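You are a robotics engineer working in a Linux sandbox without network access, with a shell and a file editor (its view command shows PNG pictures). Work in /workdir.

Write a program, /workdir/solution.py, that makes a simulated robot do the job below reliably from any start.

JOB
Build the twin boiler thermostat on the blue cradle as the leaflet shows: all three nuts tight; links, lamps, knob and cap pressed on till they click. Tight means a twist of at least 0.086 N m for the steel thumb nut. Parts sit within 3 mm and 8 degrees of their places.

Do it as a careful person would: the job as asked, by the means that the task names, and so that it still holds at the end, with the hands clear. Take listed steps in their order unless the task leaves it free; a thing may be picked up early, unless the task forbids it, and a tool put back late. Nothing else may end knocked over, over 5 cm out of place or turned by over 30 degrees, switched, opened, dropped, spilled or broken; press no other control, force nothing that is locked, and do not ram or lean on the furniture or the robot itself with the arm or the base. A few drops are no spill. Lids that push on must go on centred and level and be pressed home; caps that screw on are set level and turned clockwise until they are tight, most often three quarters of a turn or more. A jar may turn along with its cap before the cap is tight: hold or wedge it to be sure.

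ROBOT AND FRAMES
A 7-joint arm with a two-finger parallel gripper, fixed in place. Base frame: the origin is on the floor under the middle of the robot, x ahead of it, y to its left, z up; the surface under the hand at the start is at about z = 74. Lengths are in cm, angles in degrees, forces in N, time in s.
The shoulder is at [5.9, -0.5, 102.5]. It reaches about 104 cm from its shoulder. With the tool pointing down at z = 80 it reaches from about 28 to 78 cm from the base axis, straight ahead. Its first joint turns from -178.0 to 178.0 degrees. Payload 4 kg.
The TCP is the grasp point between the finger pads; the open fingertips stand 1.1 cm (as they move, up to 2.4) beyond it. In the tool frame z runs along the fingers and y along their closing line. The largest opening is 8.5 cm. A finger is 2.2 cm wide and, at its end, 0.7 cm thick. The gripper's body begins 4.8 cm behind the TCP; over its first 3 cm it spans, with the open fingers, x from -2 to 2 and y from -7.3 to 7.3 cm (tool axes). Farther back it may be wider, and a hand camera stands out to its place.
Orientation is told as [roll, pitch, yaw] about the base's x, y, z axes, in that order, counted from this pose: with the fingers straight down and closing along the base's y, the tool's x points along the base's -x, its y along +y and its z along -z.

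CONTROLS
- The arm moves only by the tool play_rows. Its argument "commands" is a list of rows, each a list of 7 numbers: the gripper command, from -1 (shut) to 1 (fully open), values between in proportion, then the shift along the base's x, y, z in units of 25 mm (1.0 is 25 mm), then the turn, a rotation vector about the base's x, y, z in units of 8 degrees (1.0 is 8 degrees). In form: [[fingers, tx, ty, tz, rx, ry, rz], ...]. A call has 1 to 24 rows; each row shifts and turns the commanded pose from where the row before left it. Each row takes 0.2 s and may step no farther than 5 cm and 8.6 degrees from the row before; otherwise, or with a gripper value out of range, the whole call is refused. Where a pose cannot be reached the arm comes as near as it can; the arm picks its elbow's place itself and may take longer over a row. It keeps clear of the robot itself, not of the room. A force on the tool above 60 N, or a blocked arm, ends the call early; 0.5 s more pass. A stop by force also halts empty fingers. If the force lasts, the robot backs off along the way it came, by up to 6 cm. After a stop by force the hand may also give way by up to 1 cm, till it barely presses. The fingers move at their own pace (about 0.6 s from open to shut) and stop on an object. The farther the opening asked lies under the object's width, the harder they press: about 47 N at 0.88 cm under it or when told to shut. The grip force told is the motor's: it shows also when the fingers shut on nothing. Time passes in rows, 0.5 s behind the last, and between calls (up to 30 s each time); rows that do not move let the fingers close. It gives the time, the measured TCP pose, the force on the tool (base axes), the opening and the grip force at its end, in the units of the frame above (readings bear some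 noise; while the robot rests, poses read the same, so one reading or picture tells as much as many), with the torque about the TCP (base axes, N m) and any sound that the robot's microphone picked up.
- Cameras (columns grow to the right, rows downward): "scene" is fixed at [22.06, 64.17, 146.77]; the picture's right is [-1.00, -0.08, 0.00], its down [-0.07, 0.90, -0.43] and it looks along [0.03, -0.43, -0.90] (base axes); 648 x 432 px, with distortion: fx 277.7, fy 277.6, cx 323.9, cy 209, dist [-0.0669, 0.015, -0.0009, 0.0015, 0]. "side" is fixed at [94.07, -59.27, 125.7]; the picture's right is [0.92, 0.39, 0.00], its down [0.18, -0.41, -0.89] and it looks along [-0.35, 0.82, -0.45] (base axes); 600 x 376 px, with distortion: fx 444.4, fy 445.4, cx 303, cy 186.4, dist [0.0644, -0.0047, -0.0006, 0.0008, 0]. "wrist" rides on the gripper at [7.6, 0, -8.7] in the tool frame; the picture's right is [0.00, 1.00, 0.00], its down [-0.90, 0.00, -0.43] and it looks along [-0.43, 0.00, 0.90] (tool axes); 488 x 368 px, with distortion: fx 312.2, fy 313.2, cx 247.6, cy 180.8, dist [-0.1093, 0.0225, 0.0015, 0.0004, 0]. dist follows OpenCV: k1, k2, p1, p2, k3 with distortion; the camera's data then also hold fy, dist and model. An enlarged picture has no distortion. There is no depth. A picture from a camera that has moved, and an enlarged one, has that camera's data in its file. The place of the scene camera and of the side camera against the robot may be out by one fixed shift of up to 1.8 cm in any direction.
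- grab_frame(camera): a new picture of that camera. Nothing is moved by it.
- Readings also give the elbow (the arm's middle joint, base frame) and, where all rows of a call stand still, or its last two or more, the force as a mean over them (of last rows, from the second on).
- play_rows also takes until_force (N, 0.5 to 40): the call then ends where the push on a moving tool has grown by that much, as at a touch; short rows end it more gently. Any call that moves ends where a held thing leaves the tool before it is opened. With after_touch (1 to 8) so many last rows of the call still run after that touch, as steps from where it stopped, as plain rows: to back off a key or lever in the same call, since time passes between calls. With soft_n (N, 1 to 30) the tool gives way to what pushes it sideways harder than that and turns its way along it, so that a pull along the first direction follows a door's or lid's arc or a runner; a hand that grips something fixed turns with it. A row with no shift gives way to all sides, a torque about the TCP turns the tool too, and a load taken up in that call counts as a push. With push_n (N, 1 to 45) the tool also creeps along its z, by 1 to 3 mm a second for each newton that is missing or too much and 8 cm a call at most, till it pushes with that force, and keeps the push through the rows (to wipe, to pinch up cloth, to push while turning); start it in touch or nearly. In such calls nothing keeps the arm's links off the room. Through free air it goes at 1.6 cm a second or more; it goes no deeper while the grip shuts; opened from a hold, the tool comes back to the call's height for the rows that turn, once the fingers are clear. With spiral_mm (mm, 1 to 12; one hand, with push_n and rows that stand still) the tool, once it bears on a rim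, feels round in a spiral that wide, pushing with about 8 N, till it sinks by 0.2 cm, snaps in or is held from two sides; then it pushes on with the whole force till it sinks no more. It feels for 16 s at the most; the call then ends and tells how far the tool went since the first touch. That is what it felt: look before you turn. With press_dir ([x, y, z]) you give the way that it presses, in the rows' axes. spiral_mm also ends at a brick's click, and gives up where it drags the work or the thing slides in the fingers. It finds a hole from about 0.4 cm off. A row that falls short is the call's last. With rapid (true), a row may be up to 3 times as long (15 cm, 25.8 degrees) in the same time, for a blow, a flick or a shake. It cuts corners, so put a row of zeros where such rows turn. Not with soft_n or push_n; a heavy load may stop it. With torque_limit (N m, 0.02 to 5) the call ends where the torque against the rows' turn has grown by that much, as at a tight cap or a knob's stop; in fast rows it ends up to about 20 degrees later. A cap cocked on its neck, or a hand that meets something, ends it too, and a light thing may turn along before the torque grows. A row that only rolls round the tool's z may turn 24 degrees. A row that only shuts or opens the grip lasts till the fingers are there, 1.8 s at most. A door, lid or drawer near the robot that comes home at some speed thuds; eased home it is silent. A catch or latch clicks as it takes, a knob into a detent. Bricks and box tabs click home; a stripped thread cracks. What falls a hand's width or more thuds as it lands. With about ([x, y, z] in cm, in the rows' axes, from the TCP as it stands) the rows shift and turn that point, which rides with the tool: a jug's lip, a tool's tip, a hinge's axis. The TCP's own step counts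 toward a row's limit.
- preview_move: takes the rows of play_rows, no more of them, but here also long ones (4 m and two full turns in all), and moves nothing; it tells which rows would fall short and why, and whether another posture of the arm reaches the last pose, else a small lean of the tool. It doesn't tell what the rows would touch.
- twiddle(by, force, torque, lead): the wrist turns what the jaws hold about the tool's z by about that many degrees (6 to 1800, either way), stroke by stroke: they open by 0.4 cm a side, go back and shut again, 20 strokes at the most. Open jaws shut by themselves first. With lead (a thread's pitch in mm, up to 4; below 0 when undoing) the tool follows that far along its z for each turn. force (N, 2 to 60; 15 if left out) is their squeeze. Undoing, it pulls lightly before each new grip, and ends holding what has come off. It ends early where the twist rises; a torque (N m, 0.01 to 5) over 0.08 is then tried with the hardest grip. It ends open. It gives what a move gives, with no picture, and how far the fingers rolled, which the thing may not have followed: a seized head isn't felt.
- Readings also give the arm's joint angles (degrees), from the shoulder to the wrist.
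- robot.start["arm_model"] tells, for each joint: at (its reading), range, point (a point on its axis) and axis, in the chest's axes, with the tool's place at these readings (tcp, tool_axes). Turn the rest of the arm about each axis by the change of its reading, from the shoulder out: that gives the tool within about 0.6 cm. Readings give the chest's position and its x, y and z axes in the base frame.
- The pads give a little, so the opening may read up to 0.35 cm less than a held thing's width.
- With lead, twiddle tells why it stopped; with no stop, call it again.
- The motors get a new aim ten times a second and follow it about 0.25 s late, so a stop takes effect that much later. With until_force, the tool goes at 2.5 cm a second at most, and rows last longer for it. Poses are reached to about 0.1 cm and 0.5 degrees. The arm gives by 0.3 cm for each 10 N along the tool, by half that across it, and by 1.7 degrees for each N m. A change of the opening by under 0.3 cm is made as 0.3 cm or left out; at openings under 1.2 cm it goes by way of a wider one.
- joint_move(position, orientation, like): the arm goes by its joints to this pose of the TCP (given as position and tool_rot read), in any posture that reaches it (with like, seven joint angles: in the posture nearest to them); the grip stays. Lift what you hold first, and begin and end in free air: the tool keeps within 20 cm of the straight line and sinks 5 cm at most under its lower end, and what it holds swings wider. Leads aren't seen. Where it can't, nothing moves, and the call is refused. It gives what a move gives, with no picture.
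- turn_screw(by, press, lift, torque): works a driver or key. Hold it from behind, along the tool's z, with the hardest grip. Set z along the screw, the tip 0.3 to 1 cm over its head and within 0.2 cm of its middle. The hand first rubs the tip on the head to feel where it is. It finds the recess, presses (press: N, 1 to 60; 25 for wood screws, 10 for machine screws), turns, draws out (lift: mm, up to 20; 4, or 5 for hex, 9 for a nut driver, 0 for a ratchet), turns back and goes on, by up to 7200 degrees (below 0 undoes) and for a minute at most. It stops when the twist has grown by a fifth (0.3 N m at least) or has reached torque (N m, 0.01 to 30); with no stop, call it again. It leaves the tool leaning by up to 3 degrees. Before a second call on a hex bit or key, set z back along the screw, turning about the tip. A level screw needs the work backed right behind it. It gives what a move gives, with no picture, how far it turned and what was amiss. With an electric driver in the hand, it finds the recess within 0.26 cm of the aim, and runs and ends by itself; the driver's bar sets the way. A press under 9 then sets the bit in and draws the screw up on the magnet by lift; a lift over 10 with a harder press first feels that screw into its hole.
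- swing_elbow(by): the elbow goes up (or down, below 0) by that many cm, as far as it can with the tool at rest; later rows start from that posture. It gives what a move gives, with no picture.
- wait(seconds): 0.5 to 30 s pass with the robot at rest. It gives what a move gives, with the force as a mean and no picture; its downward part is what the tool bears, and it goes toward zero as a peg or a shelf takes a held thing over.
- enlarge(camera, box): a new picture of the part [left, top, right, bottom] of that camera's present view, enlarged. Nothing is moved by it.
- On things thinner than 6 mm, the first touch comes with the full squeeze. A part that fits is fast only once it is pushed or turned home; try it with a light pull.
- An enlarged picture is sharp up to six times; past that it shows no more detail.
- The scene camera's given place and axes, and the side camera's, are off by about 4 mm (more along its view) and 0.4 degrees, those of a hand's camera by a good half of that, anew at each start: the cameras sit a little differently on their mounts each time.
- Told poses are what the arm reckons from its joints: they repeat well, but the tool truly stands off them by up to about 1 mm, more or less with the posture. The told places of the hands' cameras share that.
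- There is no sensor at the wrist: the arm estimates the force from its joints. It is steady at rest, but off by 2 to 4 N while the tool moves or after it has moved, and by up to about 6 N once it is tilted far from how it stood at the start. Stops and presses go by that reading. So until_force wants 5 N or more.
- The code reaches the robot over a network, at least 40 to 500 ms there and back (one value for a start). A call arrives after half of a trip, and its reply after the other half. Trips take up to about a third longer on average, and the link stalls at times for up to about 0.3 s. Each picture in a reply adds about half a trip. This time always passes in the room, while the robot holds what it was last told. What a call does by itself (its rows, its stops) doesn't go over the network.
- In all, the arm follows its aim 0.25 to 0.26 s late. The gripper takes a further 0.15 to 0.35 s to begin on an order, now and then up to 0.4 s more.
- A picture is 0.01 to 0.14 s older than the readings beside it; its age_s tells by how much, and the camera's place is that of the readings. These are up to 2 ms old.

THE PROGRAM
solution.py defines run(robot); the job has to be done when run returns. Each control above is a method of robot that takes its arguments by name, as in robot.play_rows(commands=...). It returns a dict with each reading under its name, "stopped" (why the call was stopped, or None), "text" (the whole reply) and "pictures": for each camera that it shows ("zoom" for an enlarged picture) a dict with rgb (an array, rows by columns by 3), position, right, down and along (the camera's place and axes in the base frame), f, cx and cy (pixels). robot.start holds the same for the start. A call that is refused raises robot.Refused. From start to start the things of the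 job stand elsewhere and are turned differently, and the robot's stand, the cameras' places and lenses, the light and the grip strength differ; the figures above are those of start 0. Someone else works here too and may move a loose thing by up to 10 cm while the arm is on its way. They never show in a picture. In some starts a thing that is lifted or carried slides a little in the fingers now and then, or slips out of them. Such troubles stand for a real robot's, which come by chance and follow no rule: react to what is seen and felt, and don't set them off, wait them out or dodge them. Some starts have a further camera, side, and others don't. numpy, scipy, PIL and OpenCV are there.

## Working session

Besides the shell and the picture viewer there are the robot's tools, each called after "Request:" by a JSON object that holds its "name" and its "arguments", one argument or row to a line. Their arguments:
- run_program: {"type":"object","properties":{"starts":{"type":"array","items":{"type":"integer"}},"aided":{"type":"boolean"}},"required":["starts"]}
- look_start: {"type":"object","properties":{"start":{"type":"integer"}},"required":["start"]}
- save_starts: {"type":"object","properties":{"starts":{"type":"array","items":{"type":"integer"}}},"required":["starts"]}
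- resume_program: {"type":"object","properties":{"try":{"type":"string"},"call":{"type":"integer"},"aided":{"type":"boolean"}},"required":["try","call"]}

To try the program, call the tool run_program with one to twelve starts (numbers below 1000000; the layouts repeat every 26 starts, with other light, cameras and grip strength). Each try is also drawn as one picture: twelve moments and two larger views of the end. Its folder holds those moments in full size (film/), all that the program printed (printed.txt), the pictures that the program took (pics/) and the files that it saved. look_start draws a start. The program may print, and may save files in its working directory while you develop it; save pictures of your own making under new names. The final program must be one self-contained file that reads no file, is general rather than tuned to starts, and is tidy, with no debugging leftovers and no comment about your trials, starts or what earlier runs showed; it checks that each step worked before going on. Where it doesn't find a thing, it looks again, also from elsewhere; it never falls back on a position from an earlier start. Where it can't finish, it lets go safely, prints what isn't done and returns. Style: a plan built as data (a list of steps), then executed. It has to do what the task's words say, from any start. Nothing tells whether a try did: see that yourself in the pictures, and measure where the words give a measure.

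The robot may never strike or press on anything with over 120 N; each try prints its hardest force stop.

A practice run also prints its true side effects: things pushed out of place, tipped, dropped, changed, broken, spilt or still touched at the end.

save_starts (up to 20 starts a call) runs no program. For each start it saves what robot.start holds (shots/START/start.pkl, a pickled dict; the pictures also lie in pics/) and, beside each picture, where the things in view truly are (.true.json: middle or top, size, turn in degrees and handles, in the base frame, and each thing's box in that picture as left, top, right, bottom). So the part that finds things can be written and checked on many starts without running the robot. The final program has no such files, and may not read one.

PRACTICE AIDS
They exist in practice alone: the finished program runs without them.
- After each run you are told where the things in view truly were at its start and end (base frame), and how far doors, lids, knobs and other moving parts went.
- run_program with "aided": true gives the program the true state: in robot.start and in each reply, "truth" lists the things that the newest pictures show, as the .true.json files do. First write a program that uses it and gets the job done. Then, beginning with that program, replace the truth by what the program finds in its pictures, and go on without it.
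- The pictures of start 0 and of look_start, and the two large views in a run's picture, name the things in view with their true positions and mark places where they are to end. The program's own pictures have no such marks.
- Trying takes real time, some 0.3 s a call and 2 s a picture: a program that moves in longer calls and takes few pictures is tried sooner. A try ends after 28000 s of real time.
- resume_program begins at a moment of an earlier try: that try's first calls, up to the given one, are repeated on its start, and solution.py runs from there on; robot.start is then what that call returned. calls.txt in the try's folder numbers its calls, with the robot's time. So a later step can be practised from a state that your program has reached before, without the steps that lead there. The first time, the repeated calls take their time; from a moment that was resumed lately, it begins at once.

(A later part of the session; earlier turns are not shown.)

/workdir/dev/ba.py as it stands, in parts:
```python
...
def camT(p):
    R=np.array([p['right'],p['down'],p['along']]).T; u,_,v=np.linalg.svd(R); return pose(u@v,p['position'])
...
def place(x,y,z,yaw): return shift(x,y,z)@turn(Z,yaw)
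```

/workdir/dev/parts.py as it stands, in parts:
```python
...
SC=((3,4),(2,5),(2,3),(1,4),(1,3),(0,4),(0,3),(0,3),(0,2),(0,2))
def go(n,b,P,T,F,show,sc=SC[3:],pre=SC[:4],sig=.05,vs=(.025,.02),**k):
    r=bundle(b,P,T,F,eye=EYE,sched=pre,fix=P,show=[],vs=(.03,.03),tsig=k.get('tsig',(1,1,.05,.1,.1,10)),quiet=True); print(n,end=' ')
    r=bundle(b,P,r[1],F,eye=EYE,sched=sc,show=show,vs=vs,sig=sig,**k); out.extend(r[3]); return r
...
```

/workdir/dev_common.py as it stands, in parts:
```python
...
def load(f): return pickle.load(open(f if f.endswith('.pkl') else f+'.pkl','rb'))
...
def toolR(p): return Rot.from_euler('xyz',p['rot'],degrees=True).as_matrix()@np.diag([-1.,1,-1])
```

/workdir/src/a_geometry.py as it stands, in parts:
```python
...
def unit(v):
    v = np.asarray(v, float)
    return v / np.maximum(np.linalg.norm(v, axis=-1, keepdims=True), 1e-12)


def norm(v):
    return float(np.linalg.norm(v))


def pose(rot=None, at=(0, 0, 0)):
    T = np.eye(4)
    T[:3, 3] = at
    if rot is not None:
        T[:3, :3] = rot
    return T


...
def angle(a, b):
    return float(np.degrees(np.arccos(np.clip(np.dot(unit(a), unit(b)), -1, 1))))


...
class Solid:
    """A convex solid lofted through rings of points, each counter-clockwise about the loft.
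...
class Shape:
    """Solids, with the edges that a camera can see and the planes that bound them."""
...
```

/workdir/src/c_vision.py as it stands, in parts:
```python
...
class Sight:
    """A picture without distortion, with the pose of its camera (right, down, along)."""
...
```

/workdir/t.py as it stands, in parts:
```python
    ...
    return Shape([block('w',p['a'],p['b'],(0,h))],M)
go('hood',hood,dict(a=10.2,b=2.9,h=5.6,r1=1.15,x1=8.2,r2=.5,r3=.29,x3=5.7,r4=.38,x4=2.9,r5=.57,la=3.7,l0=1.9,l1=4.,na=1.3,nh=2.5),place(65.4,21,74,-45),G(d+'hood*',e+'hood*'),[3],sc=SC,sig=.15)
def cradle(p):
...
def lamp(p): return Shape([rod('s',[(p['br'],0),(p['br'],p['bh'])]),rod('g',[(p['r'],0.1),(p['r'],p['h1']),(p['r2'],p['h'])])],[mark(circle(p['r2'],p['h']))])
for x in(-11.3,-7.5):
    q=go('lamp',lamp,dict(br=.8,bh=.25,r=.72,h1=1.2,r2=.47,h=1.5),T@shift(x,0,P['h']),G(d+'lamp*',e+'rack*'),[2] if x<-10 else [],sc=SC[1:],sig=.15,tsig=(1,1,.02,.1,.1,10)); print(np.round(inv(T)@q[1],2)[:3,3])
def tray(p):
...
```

View /workdir/v.png

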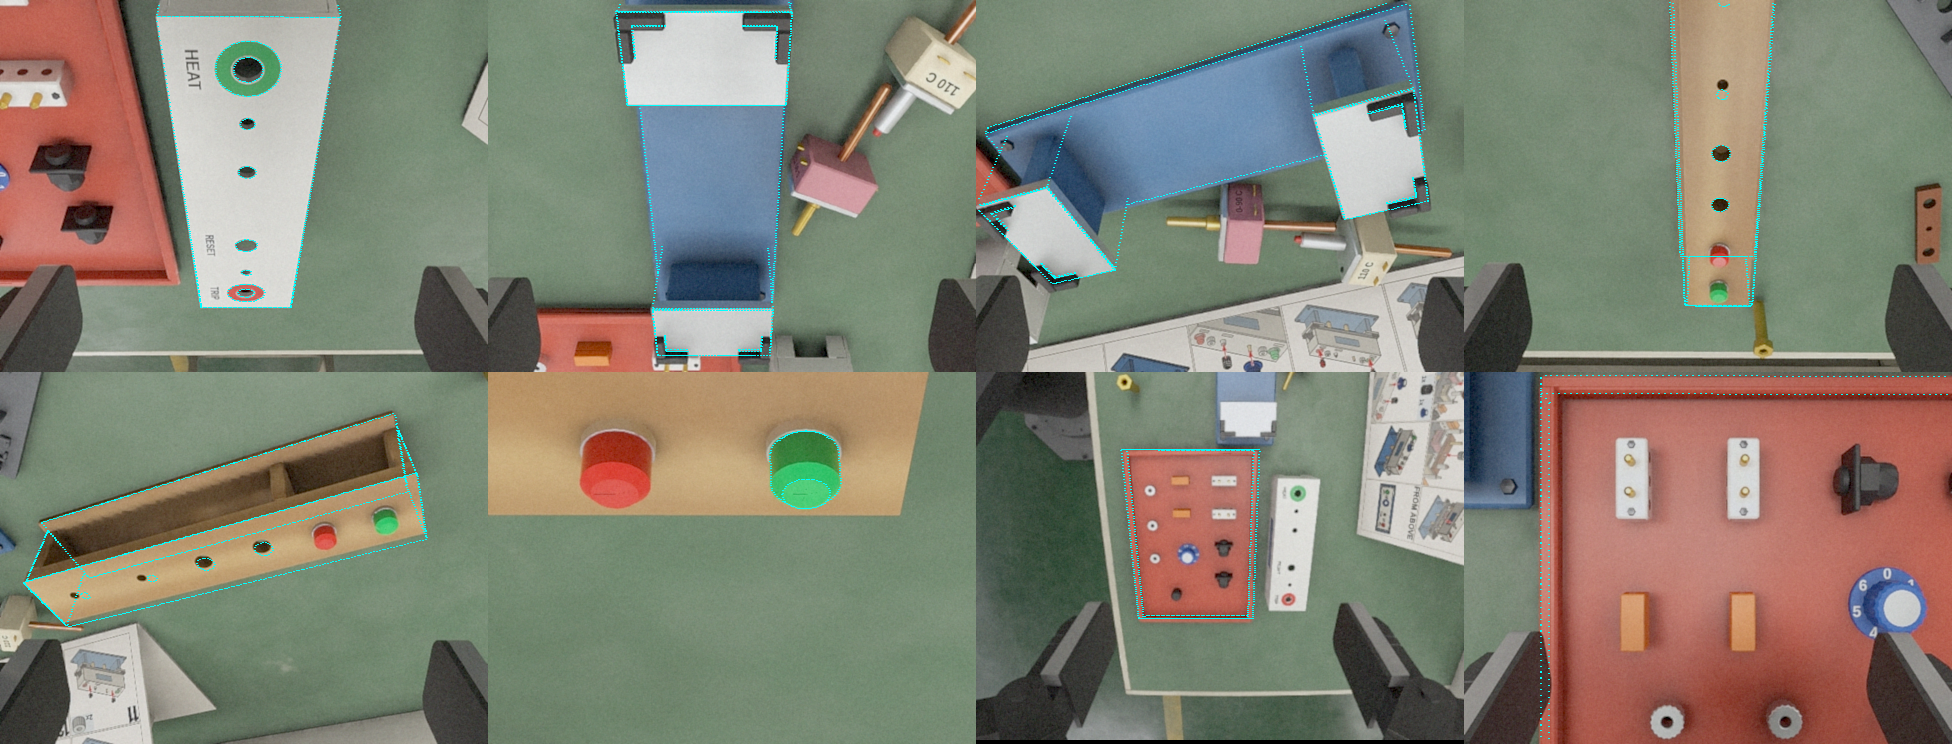

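```bash
cd /workdir; python3 - <<'EOF'
s=open('t.py').read()
import re
s=s.replace("go('hood'","0 and go('hood'")
s=re.sub(r"r=go\('cradle'.*",'''r=go('cradle',cradle,dict(a=12.,b=4.,t=.8,p0=8.,p1=9.4,pb=2.8,z0=5.6,z1=6.2,a0=6.65,a1=10.83,ab=3.55,s0=10.25,s1=10.85,sy=1.65,y0=2.96,y1=3.55,z2=6.9,sx=8.9),place(41.62,34.64,74,-45),G(e+'cradle*',d+'wide1'),[1,3],pre=SC[4:7],sc=((1,2),(0,3),(0,3),(0,2),(0,2),(0,2)),sig=.08,tsig=(1,1,.02,.1,.1,10))''',s)
s=re.sub(r"r=go\('rack'.*",'''r=go('rack',rack,dict(a=14.4,b=2.85,h=6.2,h0=5.4,ba=14.9,bb=3.7,bt=.5,w0=13.6,w1=14.4,wb=2.8,r1=.66,x1=-3.6,x2=.8,r2=.38,x3=5.8,x4=11.6),place(24.88,60.02,74,-45),G(e+'rack*',d+'lamp*'),[0,2],pre=SC[4:7],sc=((1,3),(1,2),(0,3),(0,3),(0,2),(0,2),(0,2)),sig=.15,tsig=(1,1,.02,.1,.1,10))''',s)
s=s.replace("for x in(-11.3,-7.5)","for x in(-12,-8)").replace("br=.8,bh=.25,r=.72,h1=1.2,r2=.47,h=1.5","br=.8,bh=.2,r=.735,h1=1.02,r2=.5,h=1.27").replace("sc=SC[1:],sig=.15,tsig=(1,1,.02,.1,.1,10)); print","pre=SC[3:6],sc=SC[6:],sig=.05,tsig=(1,1,.01,.1,.1,10)); print")
s=re.sub(r"cs=np.array.*\ngo\('tray'.*",'''go('tray',tray,dict(a=14.4,b=10,a0=13.7,b0=9.3,h=1.3),place(55.1,9.96,74,-45),G(d+'wide[12]',c+'[AB]_*'),[1],pre=SC[3:6],sc=SC[4:],sig=.1,tsig=(1,1,.02,.1,.1,10))
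for f in ('wide1','wide2','leaf'):
    p=load('runs/'+d+f); s=Sight(p,camT(p))
# leaflet corners from the two fixed cameras of start 1
d1=pickle.load(open('shots/1/start.pkl','rb'))['pictures']
def ray(p,uv):
    K=np.array([[p['f'],0,p['cx']],[0,p.get('fy',p['f']),p['cy']],[0,0,1]]); q=cv2.undistortPoints(np.array([[uv]],float),K,np.array(p.get('dist',[0]*5),float))[0,0]
    return np.array(p['position']),unit(q[0]*np.array(p['right'])+q[1]*np.array(p['down'])+np.array(p['along']))
def tri(*rs):
    M=sum(np.eye(3)-np.outer(v,v) for o,v in rs); return np.linalg.solve(M,sum((np.eye(3)-np.outer(v,v))@o for o,v in rs))
J=lambda k:json.load(open('runs/004_start1/pics/00%d_zoom.json'%k))
TL=tri(ray(J(2),(143,9)),ray(d1['side'],(404,66))); TR=tri(ray(J(3),(1206-648,99)),ray(d1['side'],(492,84))); BR=tri(ray(J(5),(1120-648,852-436)),ray(J(8),(165,523-377))); F=tri(ray(J(5),(1260-648,601-436)),ray(J(8),(432,460-377)))
print(np.round([TL,TR,BR,F],1),norm(TL-TR),norm(TR-BR),angle(TR-BR,Z),norm(F-BR))
def pads(w):
  def f(p):
    tip=1.03+np.sqrt(5.75**2-(w/2-.57)**2)-4.4+p['tip']; S=[]
    t=np.radians(np.linspace(0,90,5)); r=p['r']
    ring=[(p['x']-r+r*np.cos(a),tip-r+r*np.sin(a)) for a in t]; ring=[(p['x'],tip-p['l'])]+ring+[(-x,z) for x,z in ring[::-1]]+[(-p['x'],tip-p['l'])]
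    for y0,y1 in((w/2+p['y0'],w/2+p['y1']),(-w/2-p['y0'],-w/2-p['y1'])):
        S.append(Solid('k',[[(x,y,z) for x,z in ring] for y in sorted((y0,y1))[::-1]]))
    return Shape(S)
  return f
for w in ('8.5','6.5','4.5','3','1.8'):
    p=load('runs/'+d+'gripw_'+w); print(p['width'],end=' ')
    go('pads',pads(p['width']),dict(tip=0,r=.5,x=1.1,l=3.75,y0=0,y1=.7),pose(toolR(p),p['tcp']),G(d+'gripw_'+w),[0] if w in('8.5','3') else [],pre=SC[2:4],sc=SC[3:],tsig=(.1,.1,.1,.1,.1,.1),fix=['x'],vs=(.001,.001),gain=2.5); print(p['tcp'])''',s)
open('t.py','w').write(s)
EOF
python3 t.py
```

```text
cradle med err 0.49 inl 0.67 pose [41.66 34.67 74.02] [ 0.02  0.08 -0.  ] 
    a=12.024? b=4.043 t=0.537? p0=7.990? p1=9.246? pb=2.997? z0=5.235? z1=6.026? a0=6.681 a1=10.877 ab=3.553 s0=10.361 s1=10.856 sy=1.571 y0=2.986 y1=3.560 z2=6.691? sx=8.936
rack med err 0.19 inl 0.74 pose [24.9  60.02 74.01] [-0.05  0.26  0.08] 
    a=14.405 b=2.886 h=6.141? h0=4.973? ba=14.759? bb=3.550 bt=0.028? w0=13.428? w1=14.448? wb=2.541? r1=0.630 x1=-3.624? x2=0.779? r2=0.342? x3=5.784? x4=11.597?
lamp med err 0.35 inl 0.79 pose [16.32 68.47 80.19] [-0.05 -0.01 -0.53] 
    br=0.734 bh=0.106 r=0.734 h1=1.031 r2=0.504 h=1.281
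[-12.05  -0.06   6.16]
lamp med err 0.28 inl 0.85 pose [19.16 65.61 80.18] [-0.05 -0.    0.13] 
    br=0.812 bh=0.240? r=0.736 h1=1.102? r2=0.507 h=1.344?
[-8.02 -0.08  6.16]
tray med err 0.40 inl 0.74 pose [55.16  9.92 73.87] [-0.2   0.12 -0.05] 
    a=14.431 b=9.929 a0=13.585 b0=9.083 h=1.419
[[ 64.7  83.7  95.9]
 [ 88.4  33.7 104.5]
 [ 79.   27.2  75.5]
 [ 92.9  39.6  75.8]] 55.988040188603996 31.101341663976136 21.550687116997718 18.618053770774864
8.53 pads med err 0.32 inl 0.70 pose [57.47 -9.8  94.27] [ 0.05  0.   -0.02] 
    tip=-0.004? r=0.493? l=3.740? y0=-0.003? y1=0.640?
[57.45, -9.81, 94.29]
6.53 pads med err 0.25 inl 0.71 pose [57.46 -9.81 94.26] [ 0.03 -0.   -0.  ] 
    tip=-0.002? r=0.492? l=3.752? y0=0.008? y1=0.660?
[57.45, -9.81, 94.29]
4.52 pads med err 0.18 inl 0.74 pose [57.45 -9.86 94.25] [0.03 0.01 0.  ] 
    tip=0.003? r=0.493? l=3.749? y0=0.019? y1=0.681?
[57.44, -9.81, 94.29]
2.99 pads med err 0.15 inl 0.82 pose [57.45 -9.85 94.27] [0.02 0.01 0.04] 
    tip=0.013? r=0.484? l=3.757? y0=0.025 y1=0.689
[57.44, -9.81, 94.29]
1.79 pads med err 0.16 inl 0.81 pose [57.45 -9.86 94.27] [0.01 0.02 0.05] 
    tip=0.010? r=0.475? l=3.754? y0=0.022 y1=0.685
[57.44, -9.81, 94.29]
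```

View /workdir/v.png

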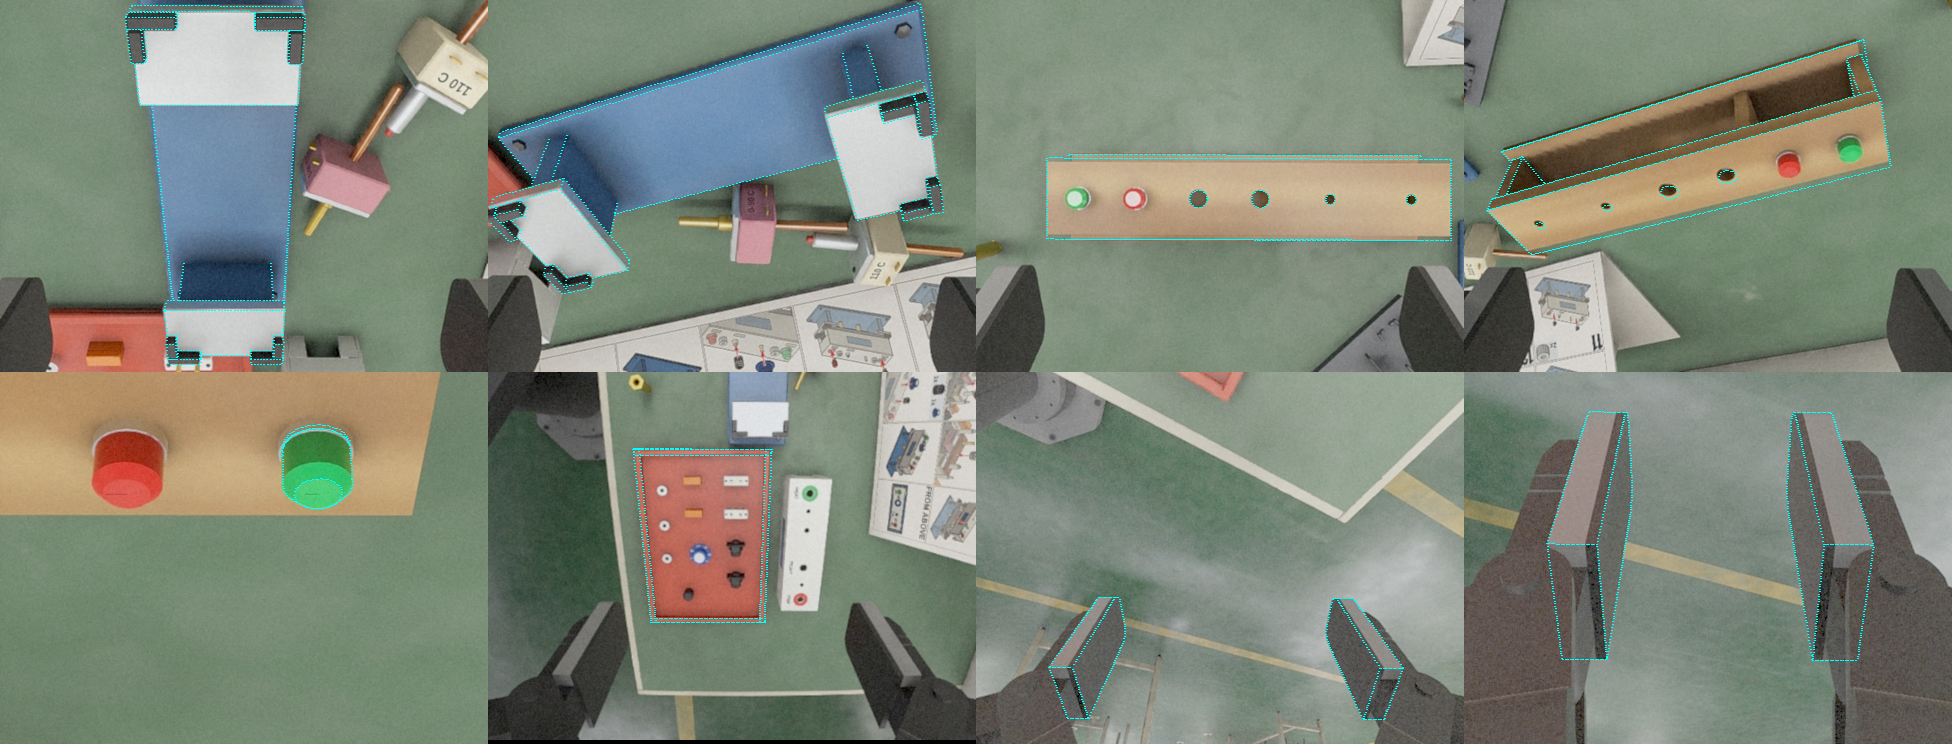

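```bash
cd /workdir; ls; wc -l src/* dev/*.py
```

```text
dev
dev_common.py
mont.py
pics
runs
shots
solution.py
src
start0
t.py
v.png
v2.png
  185 src/a_geometry.py
  103 src/c_vision.py
   48 dev/ba.py
   32 dev/parts.py
   15 dev/x1.py
   24 dev/x2.py
   41 dev/x3.py
   88 dev/xlib.py
  536 total
```

```bash
cd /workdir; cat src/a_geometry.py src/c_vision.py
```

```text
import itertools
from collections import namedtuple

import cv2
import numpy as np
from scipy.spatial import ConvexHull
from scipy.spatial.transform import Rotation

# ---------------------------------------------------------------------------------------------
# Poses (4 x 4 matrices, cm) and shapes (unions of convex solids)
# ---------------------------------------------------------------------------------------------
X, Y, Z = np.eye(3)


def unit(v):
    v = np.asarray(v, float)
    return v / np.maximum(np.linalg.norm(v, axis=-1, keepdims=True), 1e-12)


def norm(v):
    return float(np.linalg.norm(v))


def pose(rot=None, at=(0, 0, 0)):
    T = np.eye(4)
    T[:3, 3] = at
    if rot is not None:
        T[:3, :3] = rot
    return T


def shift(x=0.0, y=0.0, z=0.0):
    return pose(at=(x, y, z))


def turn(axis, degrees):
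    return pose(cv2.Rodrigues(unit(axis) * np.radians(degrees))[0])


def inv(T):
    return pose(T[:3, :3].T, -T[:3, :3].T @ T[:3, 3])


def apply(T, points):
    return np.asarray(points) @ T[:3, :3].T + T[:3, 3]


def moved(T, by):
    return pose(T[:3, :3], T[:3, 3] + by)


def turn_between(A, B):
    """The rotation vector (degrees, outer axes) that takes A's orientation to B's."""
    return Rotation.from_matrix(B[:3, :3] @ A[:3, :3].T).as_rotvec(degrees=True)


def spun(T, rotvec, about):
    """T turned by a rotation vector (degrees, outer axes) about a point."""
    R = cv2.Rodrigues(np.radians(np.asarray(rotvec, float)))[0]
    return pose(R @ T[:3, :3], R @ (T[:3, 3] - about) + about)


def swing(a, b):
    """The smallest rotation vector (degrees) that takes direction a to direction b."""
    axis = np.cross(a, b)
    if norm(axis) < 1e-6 and np.dot(a, b) < 0:
        axis = np.cross(a, X if abs(a[0]) < 0.9 else Y)
    return unit(axis) * angle(a, b)


def angle(a, b):
    return float(np.degrees(np.arccos(np.clip(np.dot(unit(a), unit(b)), -1, 1))))


def heading(v):
    return float(np.degrees(np.arctan2(v[1], v[0])))


def wrap(degrees, period=360.0):
    return (degrees + period / 2) % period - period / 2


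class Solid:
    """A convex solid lofted through rings of points, each counter-clockwise about the loft.

    A bevelled solid has a core, whose edges run along the middle of the bevels.
    """

    def __init__(self, colour, rings, core=None):
        self.colour, self.core = colour, core
        self.rings = rings = np.asarray(rings, float)
        after = np.roll(rings, -1, axis=1)
        sides = unit(np.cross((after - rings)[:-1] + (after - rings)[1:],
                              np.diff(rings + after, axis=0)))
        cap = np.broadcast_to(unit(np.cross(rings[0], after[0]).sum(0)), rings[:1].shape)
        faces = np.concatenate([-cap, sides, cap])
        self.edges = np.concatenate([
            np.stack([rings, after, faces[:-1], faces[1:]], 2).reshape(-1, 4, 3),
            np.stack([rings[:-1], rings[1:], np.roll(sides, 1, axis=1), sides], 2).reshape(-1, 4, 3)])
        self.points = rings.reshape(-1, 3)
        normals = np.concatenate([-cap[0, :1], cap[0, :1], sides.reshape(-1, 3)])
        self.planes = np.c_[normals, (normals @ self.points.T).max(1)]

    def placed(self, T):
        return Solid(self.colour, apply(T, self.rings), self.core and self.core.placed(T))


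def block(colour, xs, ys, zs, bevel=0.0):
    """A box; a single number stands for a range that is symmetric about zero."""
    (x0, x1), (y0, y1), (z0, z1) = [sorted(r) if np.ndim(r) else (-r, r) for r in (xs, ys, zs)]

    def ring(z, inset, cut=0.0):
        a, b, c, d = x0 + inset, x1 - inset, y0 + inset, y1 - inset
        if not cut:
            return [(a, c, z), (b, c, z), (b, d, z), (a, d, z)]
        return [(a + cut, c, z), (b - cut, c, z), (b, c + cut, z), (b, d - cut, z),
                (b - cut, d, z), (a + cut, d, z), (a, d - cut, z), (a, c + cut, z)]

    core = Solid(colour, [ring(z0 + bevel / 2, bevel / 2), ring(z1 - bevel / 2, bevel / 2)])
    if not bevel:
        return core
    return Solid(colour, [ring(z0, bevel, 0.002), ring(z0 + bevel, 0, bevel),
                          ring(z1 - bevel, 0, bevel), ring(z1, bevel, 0.002)], core)


def circle(radius, z, at=(0, 0), sides=20, phase=0.0):
    """A round outline, or with 12 sides or fewer a polygon with its corners on that radius."""
    t = np.arange(sides) * 2 * np.pi / sides + np.radians(phase)
    if sides > 12:
        radius = radius * (1 + (np.pi / sides) ** 2 / 3)
    return np.c_[at[0] + radius * np.cos(t), at[1] + radius * np.sin(t), np.full(sides, z)]


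def rod(colour, profile, at=(0, 0), sides=20, phase=0.0):
    """A solid of revolution about z from (radius, z) pairs."""
    return Solid(colour, [circle(r, z, at, sides, phase) for r, z in profile])


def mark(outline, normal=Z):
    """The edges of a hole or a print on a face."""
    outline = np.asarray(outline, float)
    normals = np.broadcast_to(np.asarray(normal, float), outline.shape)
    return np.stack([outline, np.roll(outline, -1, axis=0), normals, normals], 1)


class Shape:
    """Solids, with the edges that a camera can see and the planes that bound them."""

    def __init__(self, solids, marks=(), faint=()):
        self.solids = list(solids) + list(faint)
        groups = [(s.edges, 1.0, 0.0 if s.core else 1.0) for s in solids]
        groups += [(s.core.edges, 0.0, 0.3) for s in solids if s.core] + [(m, 0.0, 1.0) for m in marks]
        self.edges = np.concatenate([g[0] for g in groups])
        self.rim_weight, self.face_weight = (
            np.concatenate([np.full(len(g[0]), g[k]) for g in groups]) for k in (1, 2))
        bend = (self.edges[:, 2] * self.edges[:, 3]).sum(1)
        self.face_weight[(bend > np.cos(np.radians(52))) & (self.rim_weight > 0)] = 0
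        self.planes = np.concatenate([s.planes for s in self.solids]).astype(np.float32)
        self.first_plane = np.cumsum([0] + [len(s.planes) for s in self.solids[:-1]])
        self.points = np.concatenate([s.points for s in self.solids])
        self.low, self.high = self.points.min(0), self.points.max(0)
        self.middle = (self.low + self.high) / 2
        self.radius = np.linalg.norm(self.points - self.middle, axis=1).max()

    def hides(self, T, points, eye, skin=0.02):
        """Which points are hidden from the eye by this shape at pose T."""
        back = inv(T)
        points, eye = apply(back, points), apply(back, eye)
        rays = eye - points
        share = np.clip(((self.middle - points) * rays).sum(1) / (rays * rays).sum(1), 0, 1)
        near = np.linalg.norm(points + share[:, None] * rays - self.middle, axis=1) < self.radius
        hidden = np.zeros(len(points), bool)
        if near.any():
            room = self.planes[:, 3:] - skin - self.planes[:, :3] @ points[near].T.astype(np.float32)
            rate = self.planes[:, :3] @ rays[near].T.astype(np.float32)
            cross = room / np.where(rate == 0, 1e-9, rate)
            enter = np.maximum.reduceat(np.where(rate < 0, cross, 0), self.first_plane)
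            leave = np.minimum.reduceat(np.where(rate >= 0, cross, 1), self.first_plane)
            hidden[near] = (np.maximum(enter, 0) < np.minimum(leave, 1)).any(0)
        return hidden

    def distance(self, points):
        """The distance of points (own frame) from the surface; near corners it comes out less."""
        beyond = self.planes[:, :3] @ points.T.astype(np.float32) - self.planes[:, 3:]
        return np.maximum.reduceat(beyond, self.first_plane).min(0)
# ---------------------------------------------------------------------------------------------
# Pictures, and fitting shapes to their edges
# ---------------------------------------------------------------------------------------------
class Sight:
    """A picture without distortion, with the pose of its camera (right, down, along)."""

    def __init__(self, picture, camera, cover=()):
        self.rgb = picture["rgb"]
        self.f, self.centre = picture["f"], np.array([picture["cx"], picture["cy"]])
        self.size = np.array(self.rgb.shape[1::-1])
        self.camera, self.cover = camera, list(cover)
        self.layers = {}

    @property
    def eye(self):
        return self.camera[:3, 3]

    def depth(self, points):
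        return (np.asarray(points) - self.eye) @ self.camera[:3, 2]

    def project(self, points):
        seen = (np.asarray(points) - self.eye) @ self.camera[:3, :3]
        return self.f * seen[..., :2] / np.maximum(seen[..., 2:], 0.5) + self.centre

    def shows(self, points, border=2):
        pixels = self.project(points)
        return ((pixels >= border) & (pixels < self.size - 1 - border)).all(-1)

    def rays(self, pixels):
        flat = (np.asarray(pixels, float) - self.centre) / self.f
        return np.concatenate([flat, np.ones_like(flat[..., :1])], -1) @ self.camera[:3, :3].T

    def on_level(self, pixels, z):
        rays = self.rays(pixels)
        return self.eye + rays * ((z - self.eye[2]) / np.minimum(rays[..., 2], -1e-3))[..., None]

    def gradients(self, level):
        """Colour gradients as (cos, sin) of the doubled angle times the squared strength."""
        if level not in self.layers:
            image = self.rgb.astype(np.float32)
            for _ in range(level):
                image = cv2.pyrDown(image)
            image = cv2.GaussianBlur(image, (0, 0), 0.6 if level else 1.0)
            scale = 1 / np.sqrt(cv2.GaussianBlur(image, (0, 0), 4) + 15)
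            gx, gy = (cv2.Scharr(image, -1, *d) * scale / 32 for d in ((1, 0), (0, 1)))
            self.layers[level] = np.dstack([(gx * gx - gy * gy).sum(2), 2 * (gx * gy).sum(2)])
        return self.layers[level]

    def profiles(self, pixels, normals, reach, level=0):
        """Edge strength (0 to 1) along each normal, from -reach to reach pixels of that level."""
        steps = np.arange(-reach, reach + 1)
        where = (pixels[:, None] / 2 ** level + steps[:, None] * normals[:, None]).astype(np.float32)
        found = cv2.remap(self.gradients(level), where, None, cv2.INTER_LINEAR)
        doubled = np.c_[normals[:, 0] ** 2 - normals[:, 1] ** 2, 2 * normals[:, 0] * normals[:, 1]]
        across = (found * doubled[:, None]).sum(2)
        strength = np.sqrt(np.maximum(2 * across - np.linalg.norm(found, axis=2), 0))
        return strength / (strength + 0.35)


def unhidden(points, sight, others):
    seen = sight.shows(points)
    for shape, T in list(others) + sight.cover:
        if seen.any():
            seen[seen] = ~shape.hides(T, points[seen], sight.eye)
    return seen


Outline = namedtuple("Outline", "points pixels normals slopes weight edge share")


def outline(shape, T, sight, others=(), count=500):
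    """Points on the visible edges; slopes tell how a point's shift moves it along its normal."""
    a, b, n1, n2 = shape.edges.transpose(1, 0, 2)
    to_eye = apply(inv(T), sight.eye) - a
    front1, front2 = (n1 * to_eye).sum(1) > 0, (n2 * to_eye).sum(1) > 0
    weight = np.where(front1 != front2, shape.rim_weight, shape.face_weight * front1)
    edge = np.flatnonzero(weight)
    a, b = apply(T, a[edge]), apply(T, b[edge])
    span = sight.project(b) - sight.project(a)
    length = np.minimum(np.linalg.norm(span, axis=1), 3000)
    ends = np.cumsum(length)
    marks = np.arange(1.0, ends[-1], np.clip(ends[-1] / (2 * count), 2.5, 12))
    k = np.searchsorted(ends, marks)
    share = 1 - (ends[k] - marks) / length[k]
    points = a[k] + share[:, None] * (b - a)[k]
    seen = unhidden(points, sight, [(shape, T)] + list(others))
    k, share, points = k[seen], share[seen], points[seen]
    pixels, normals = sight.project(points), unit(span[k]) @ [[0, 1], [-1, 0]]
    slopes = np.c_[sight.f * normals, -(normals * (pixels - sight.centre)).sum(1)]
    slopes = slopes @ sight.camera[:3, :3].T / sight.depth(points)[:, None]
    return Outline(points, pixels, normals, slopes, weight[edge[k]], edge[k], share)


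def nearest_peaks(profiles, width):
    """The offset (pixels) and strength of the likeliest edge in each profile."""
    reach = profiles.shape[1] // 2
    left, mid, right = profiles[:, :-2], profiles[:, 1:-1], profiles[:, 2:]
    steps = np.arange(1 - reach, reach)
    worth = np.where((mid >= left) & (mid > right), mid * np.exp(-0.5 * (steps / width) ** 2), 0)
    rows, best = np.arange(len(mid)), worth.argmax(1)
    left, mid, right = left[rows, best], mid[rows, best], right[rows, best]
    fine = np.clip(0.5 * (left - right) / np.minimum(left - 2 * mid + right, -1e-6), -0.5, 0.5)
    return steps[best] + fine, np.where(worth[rows, best] > 0, mid, 0)
```

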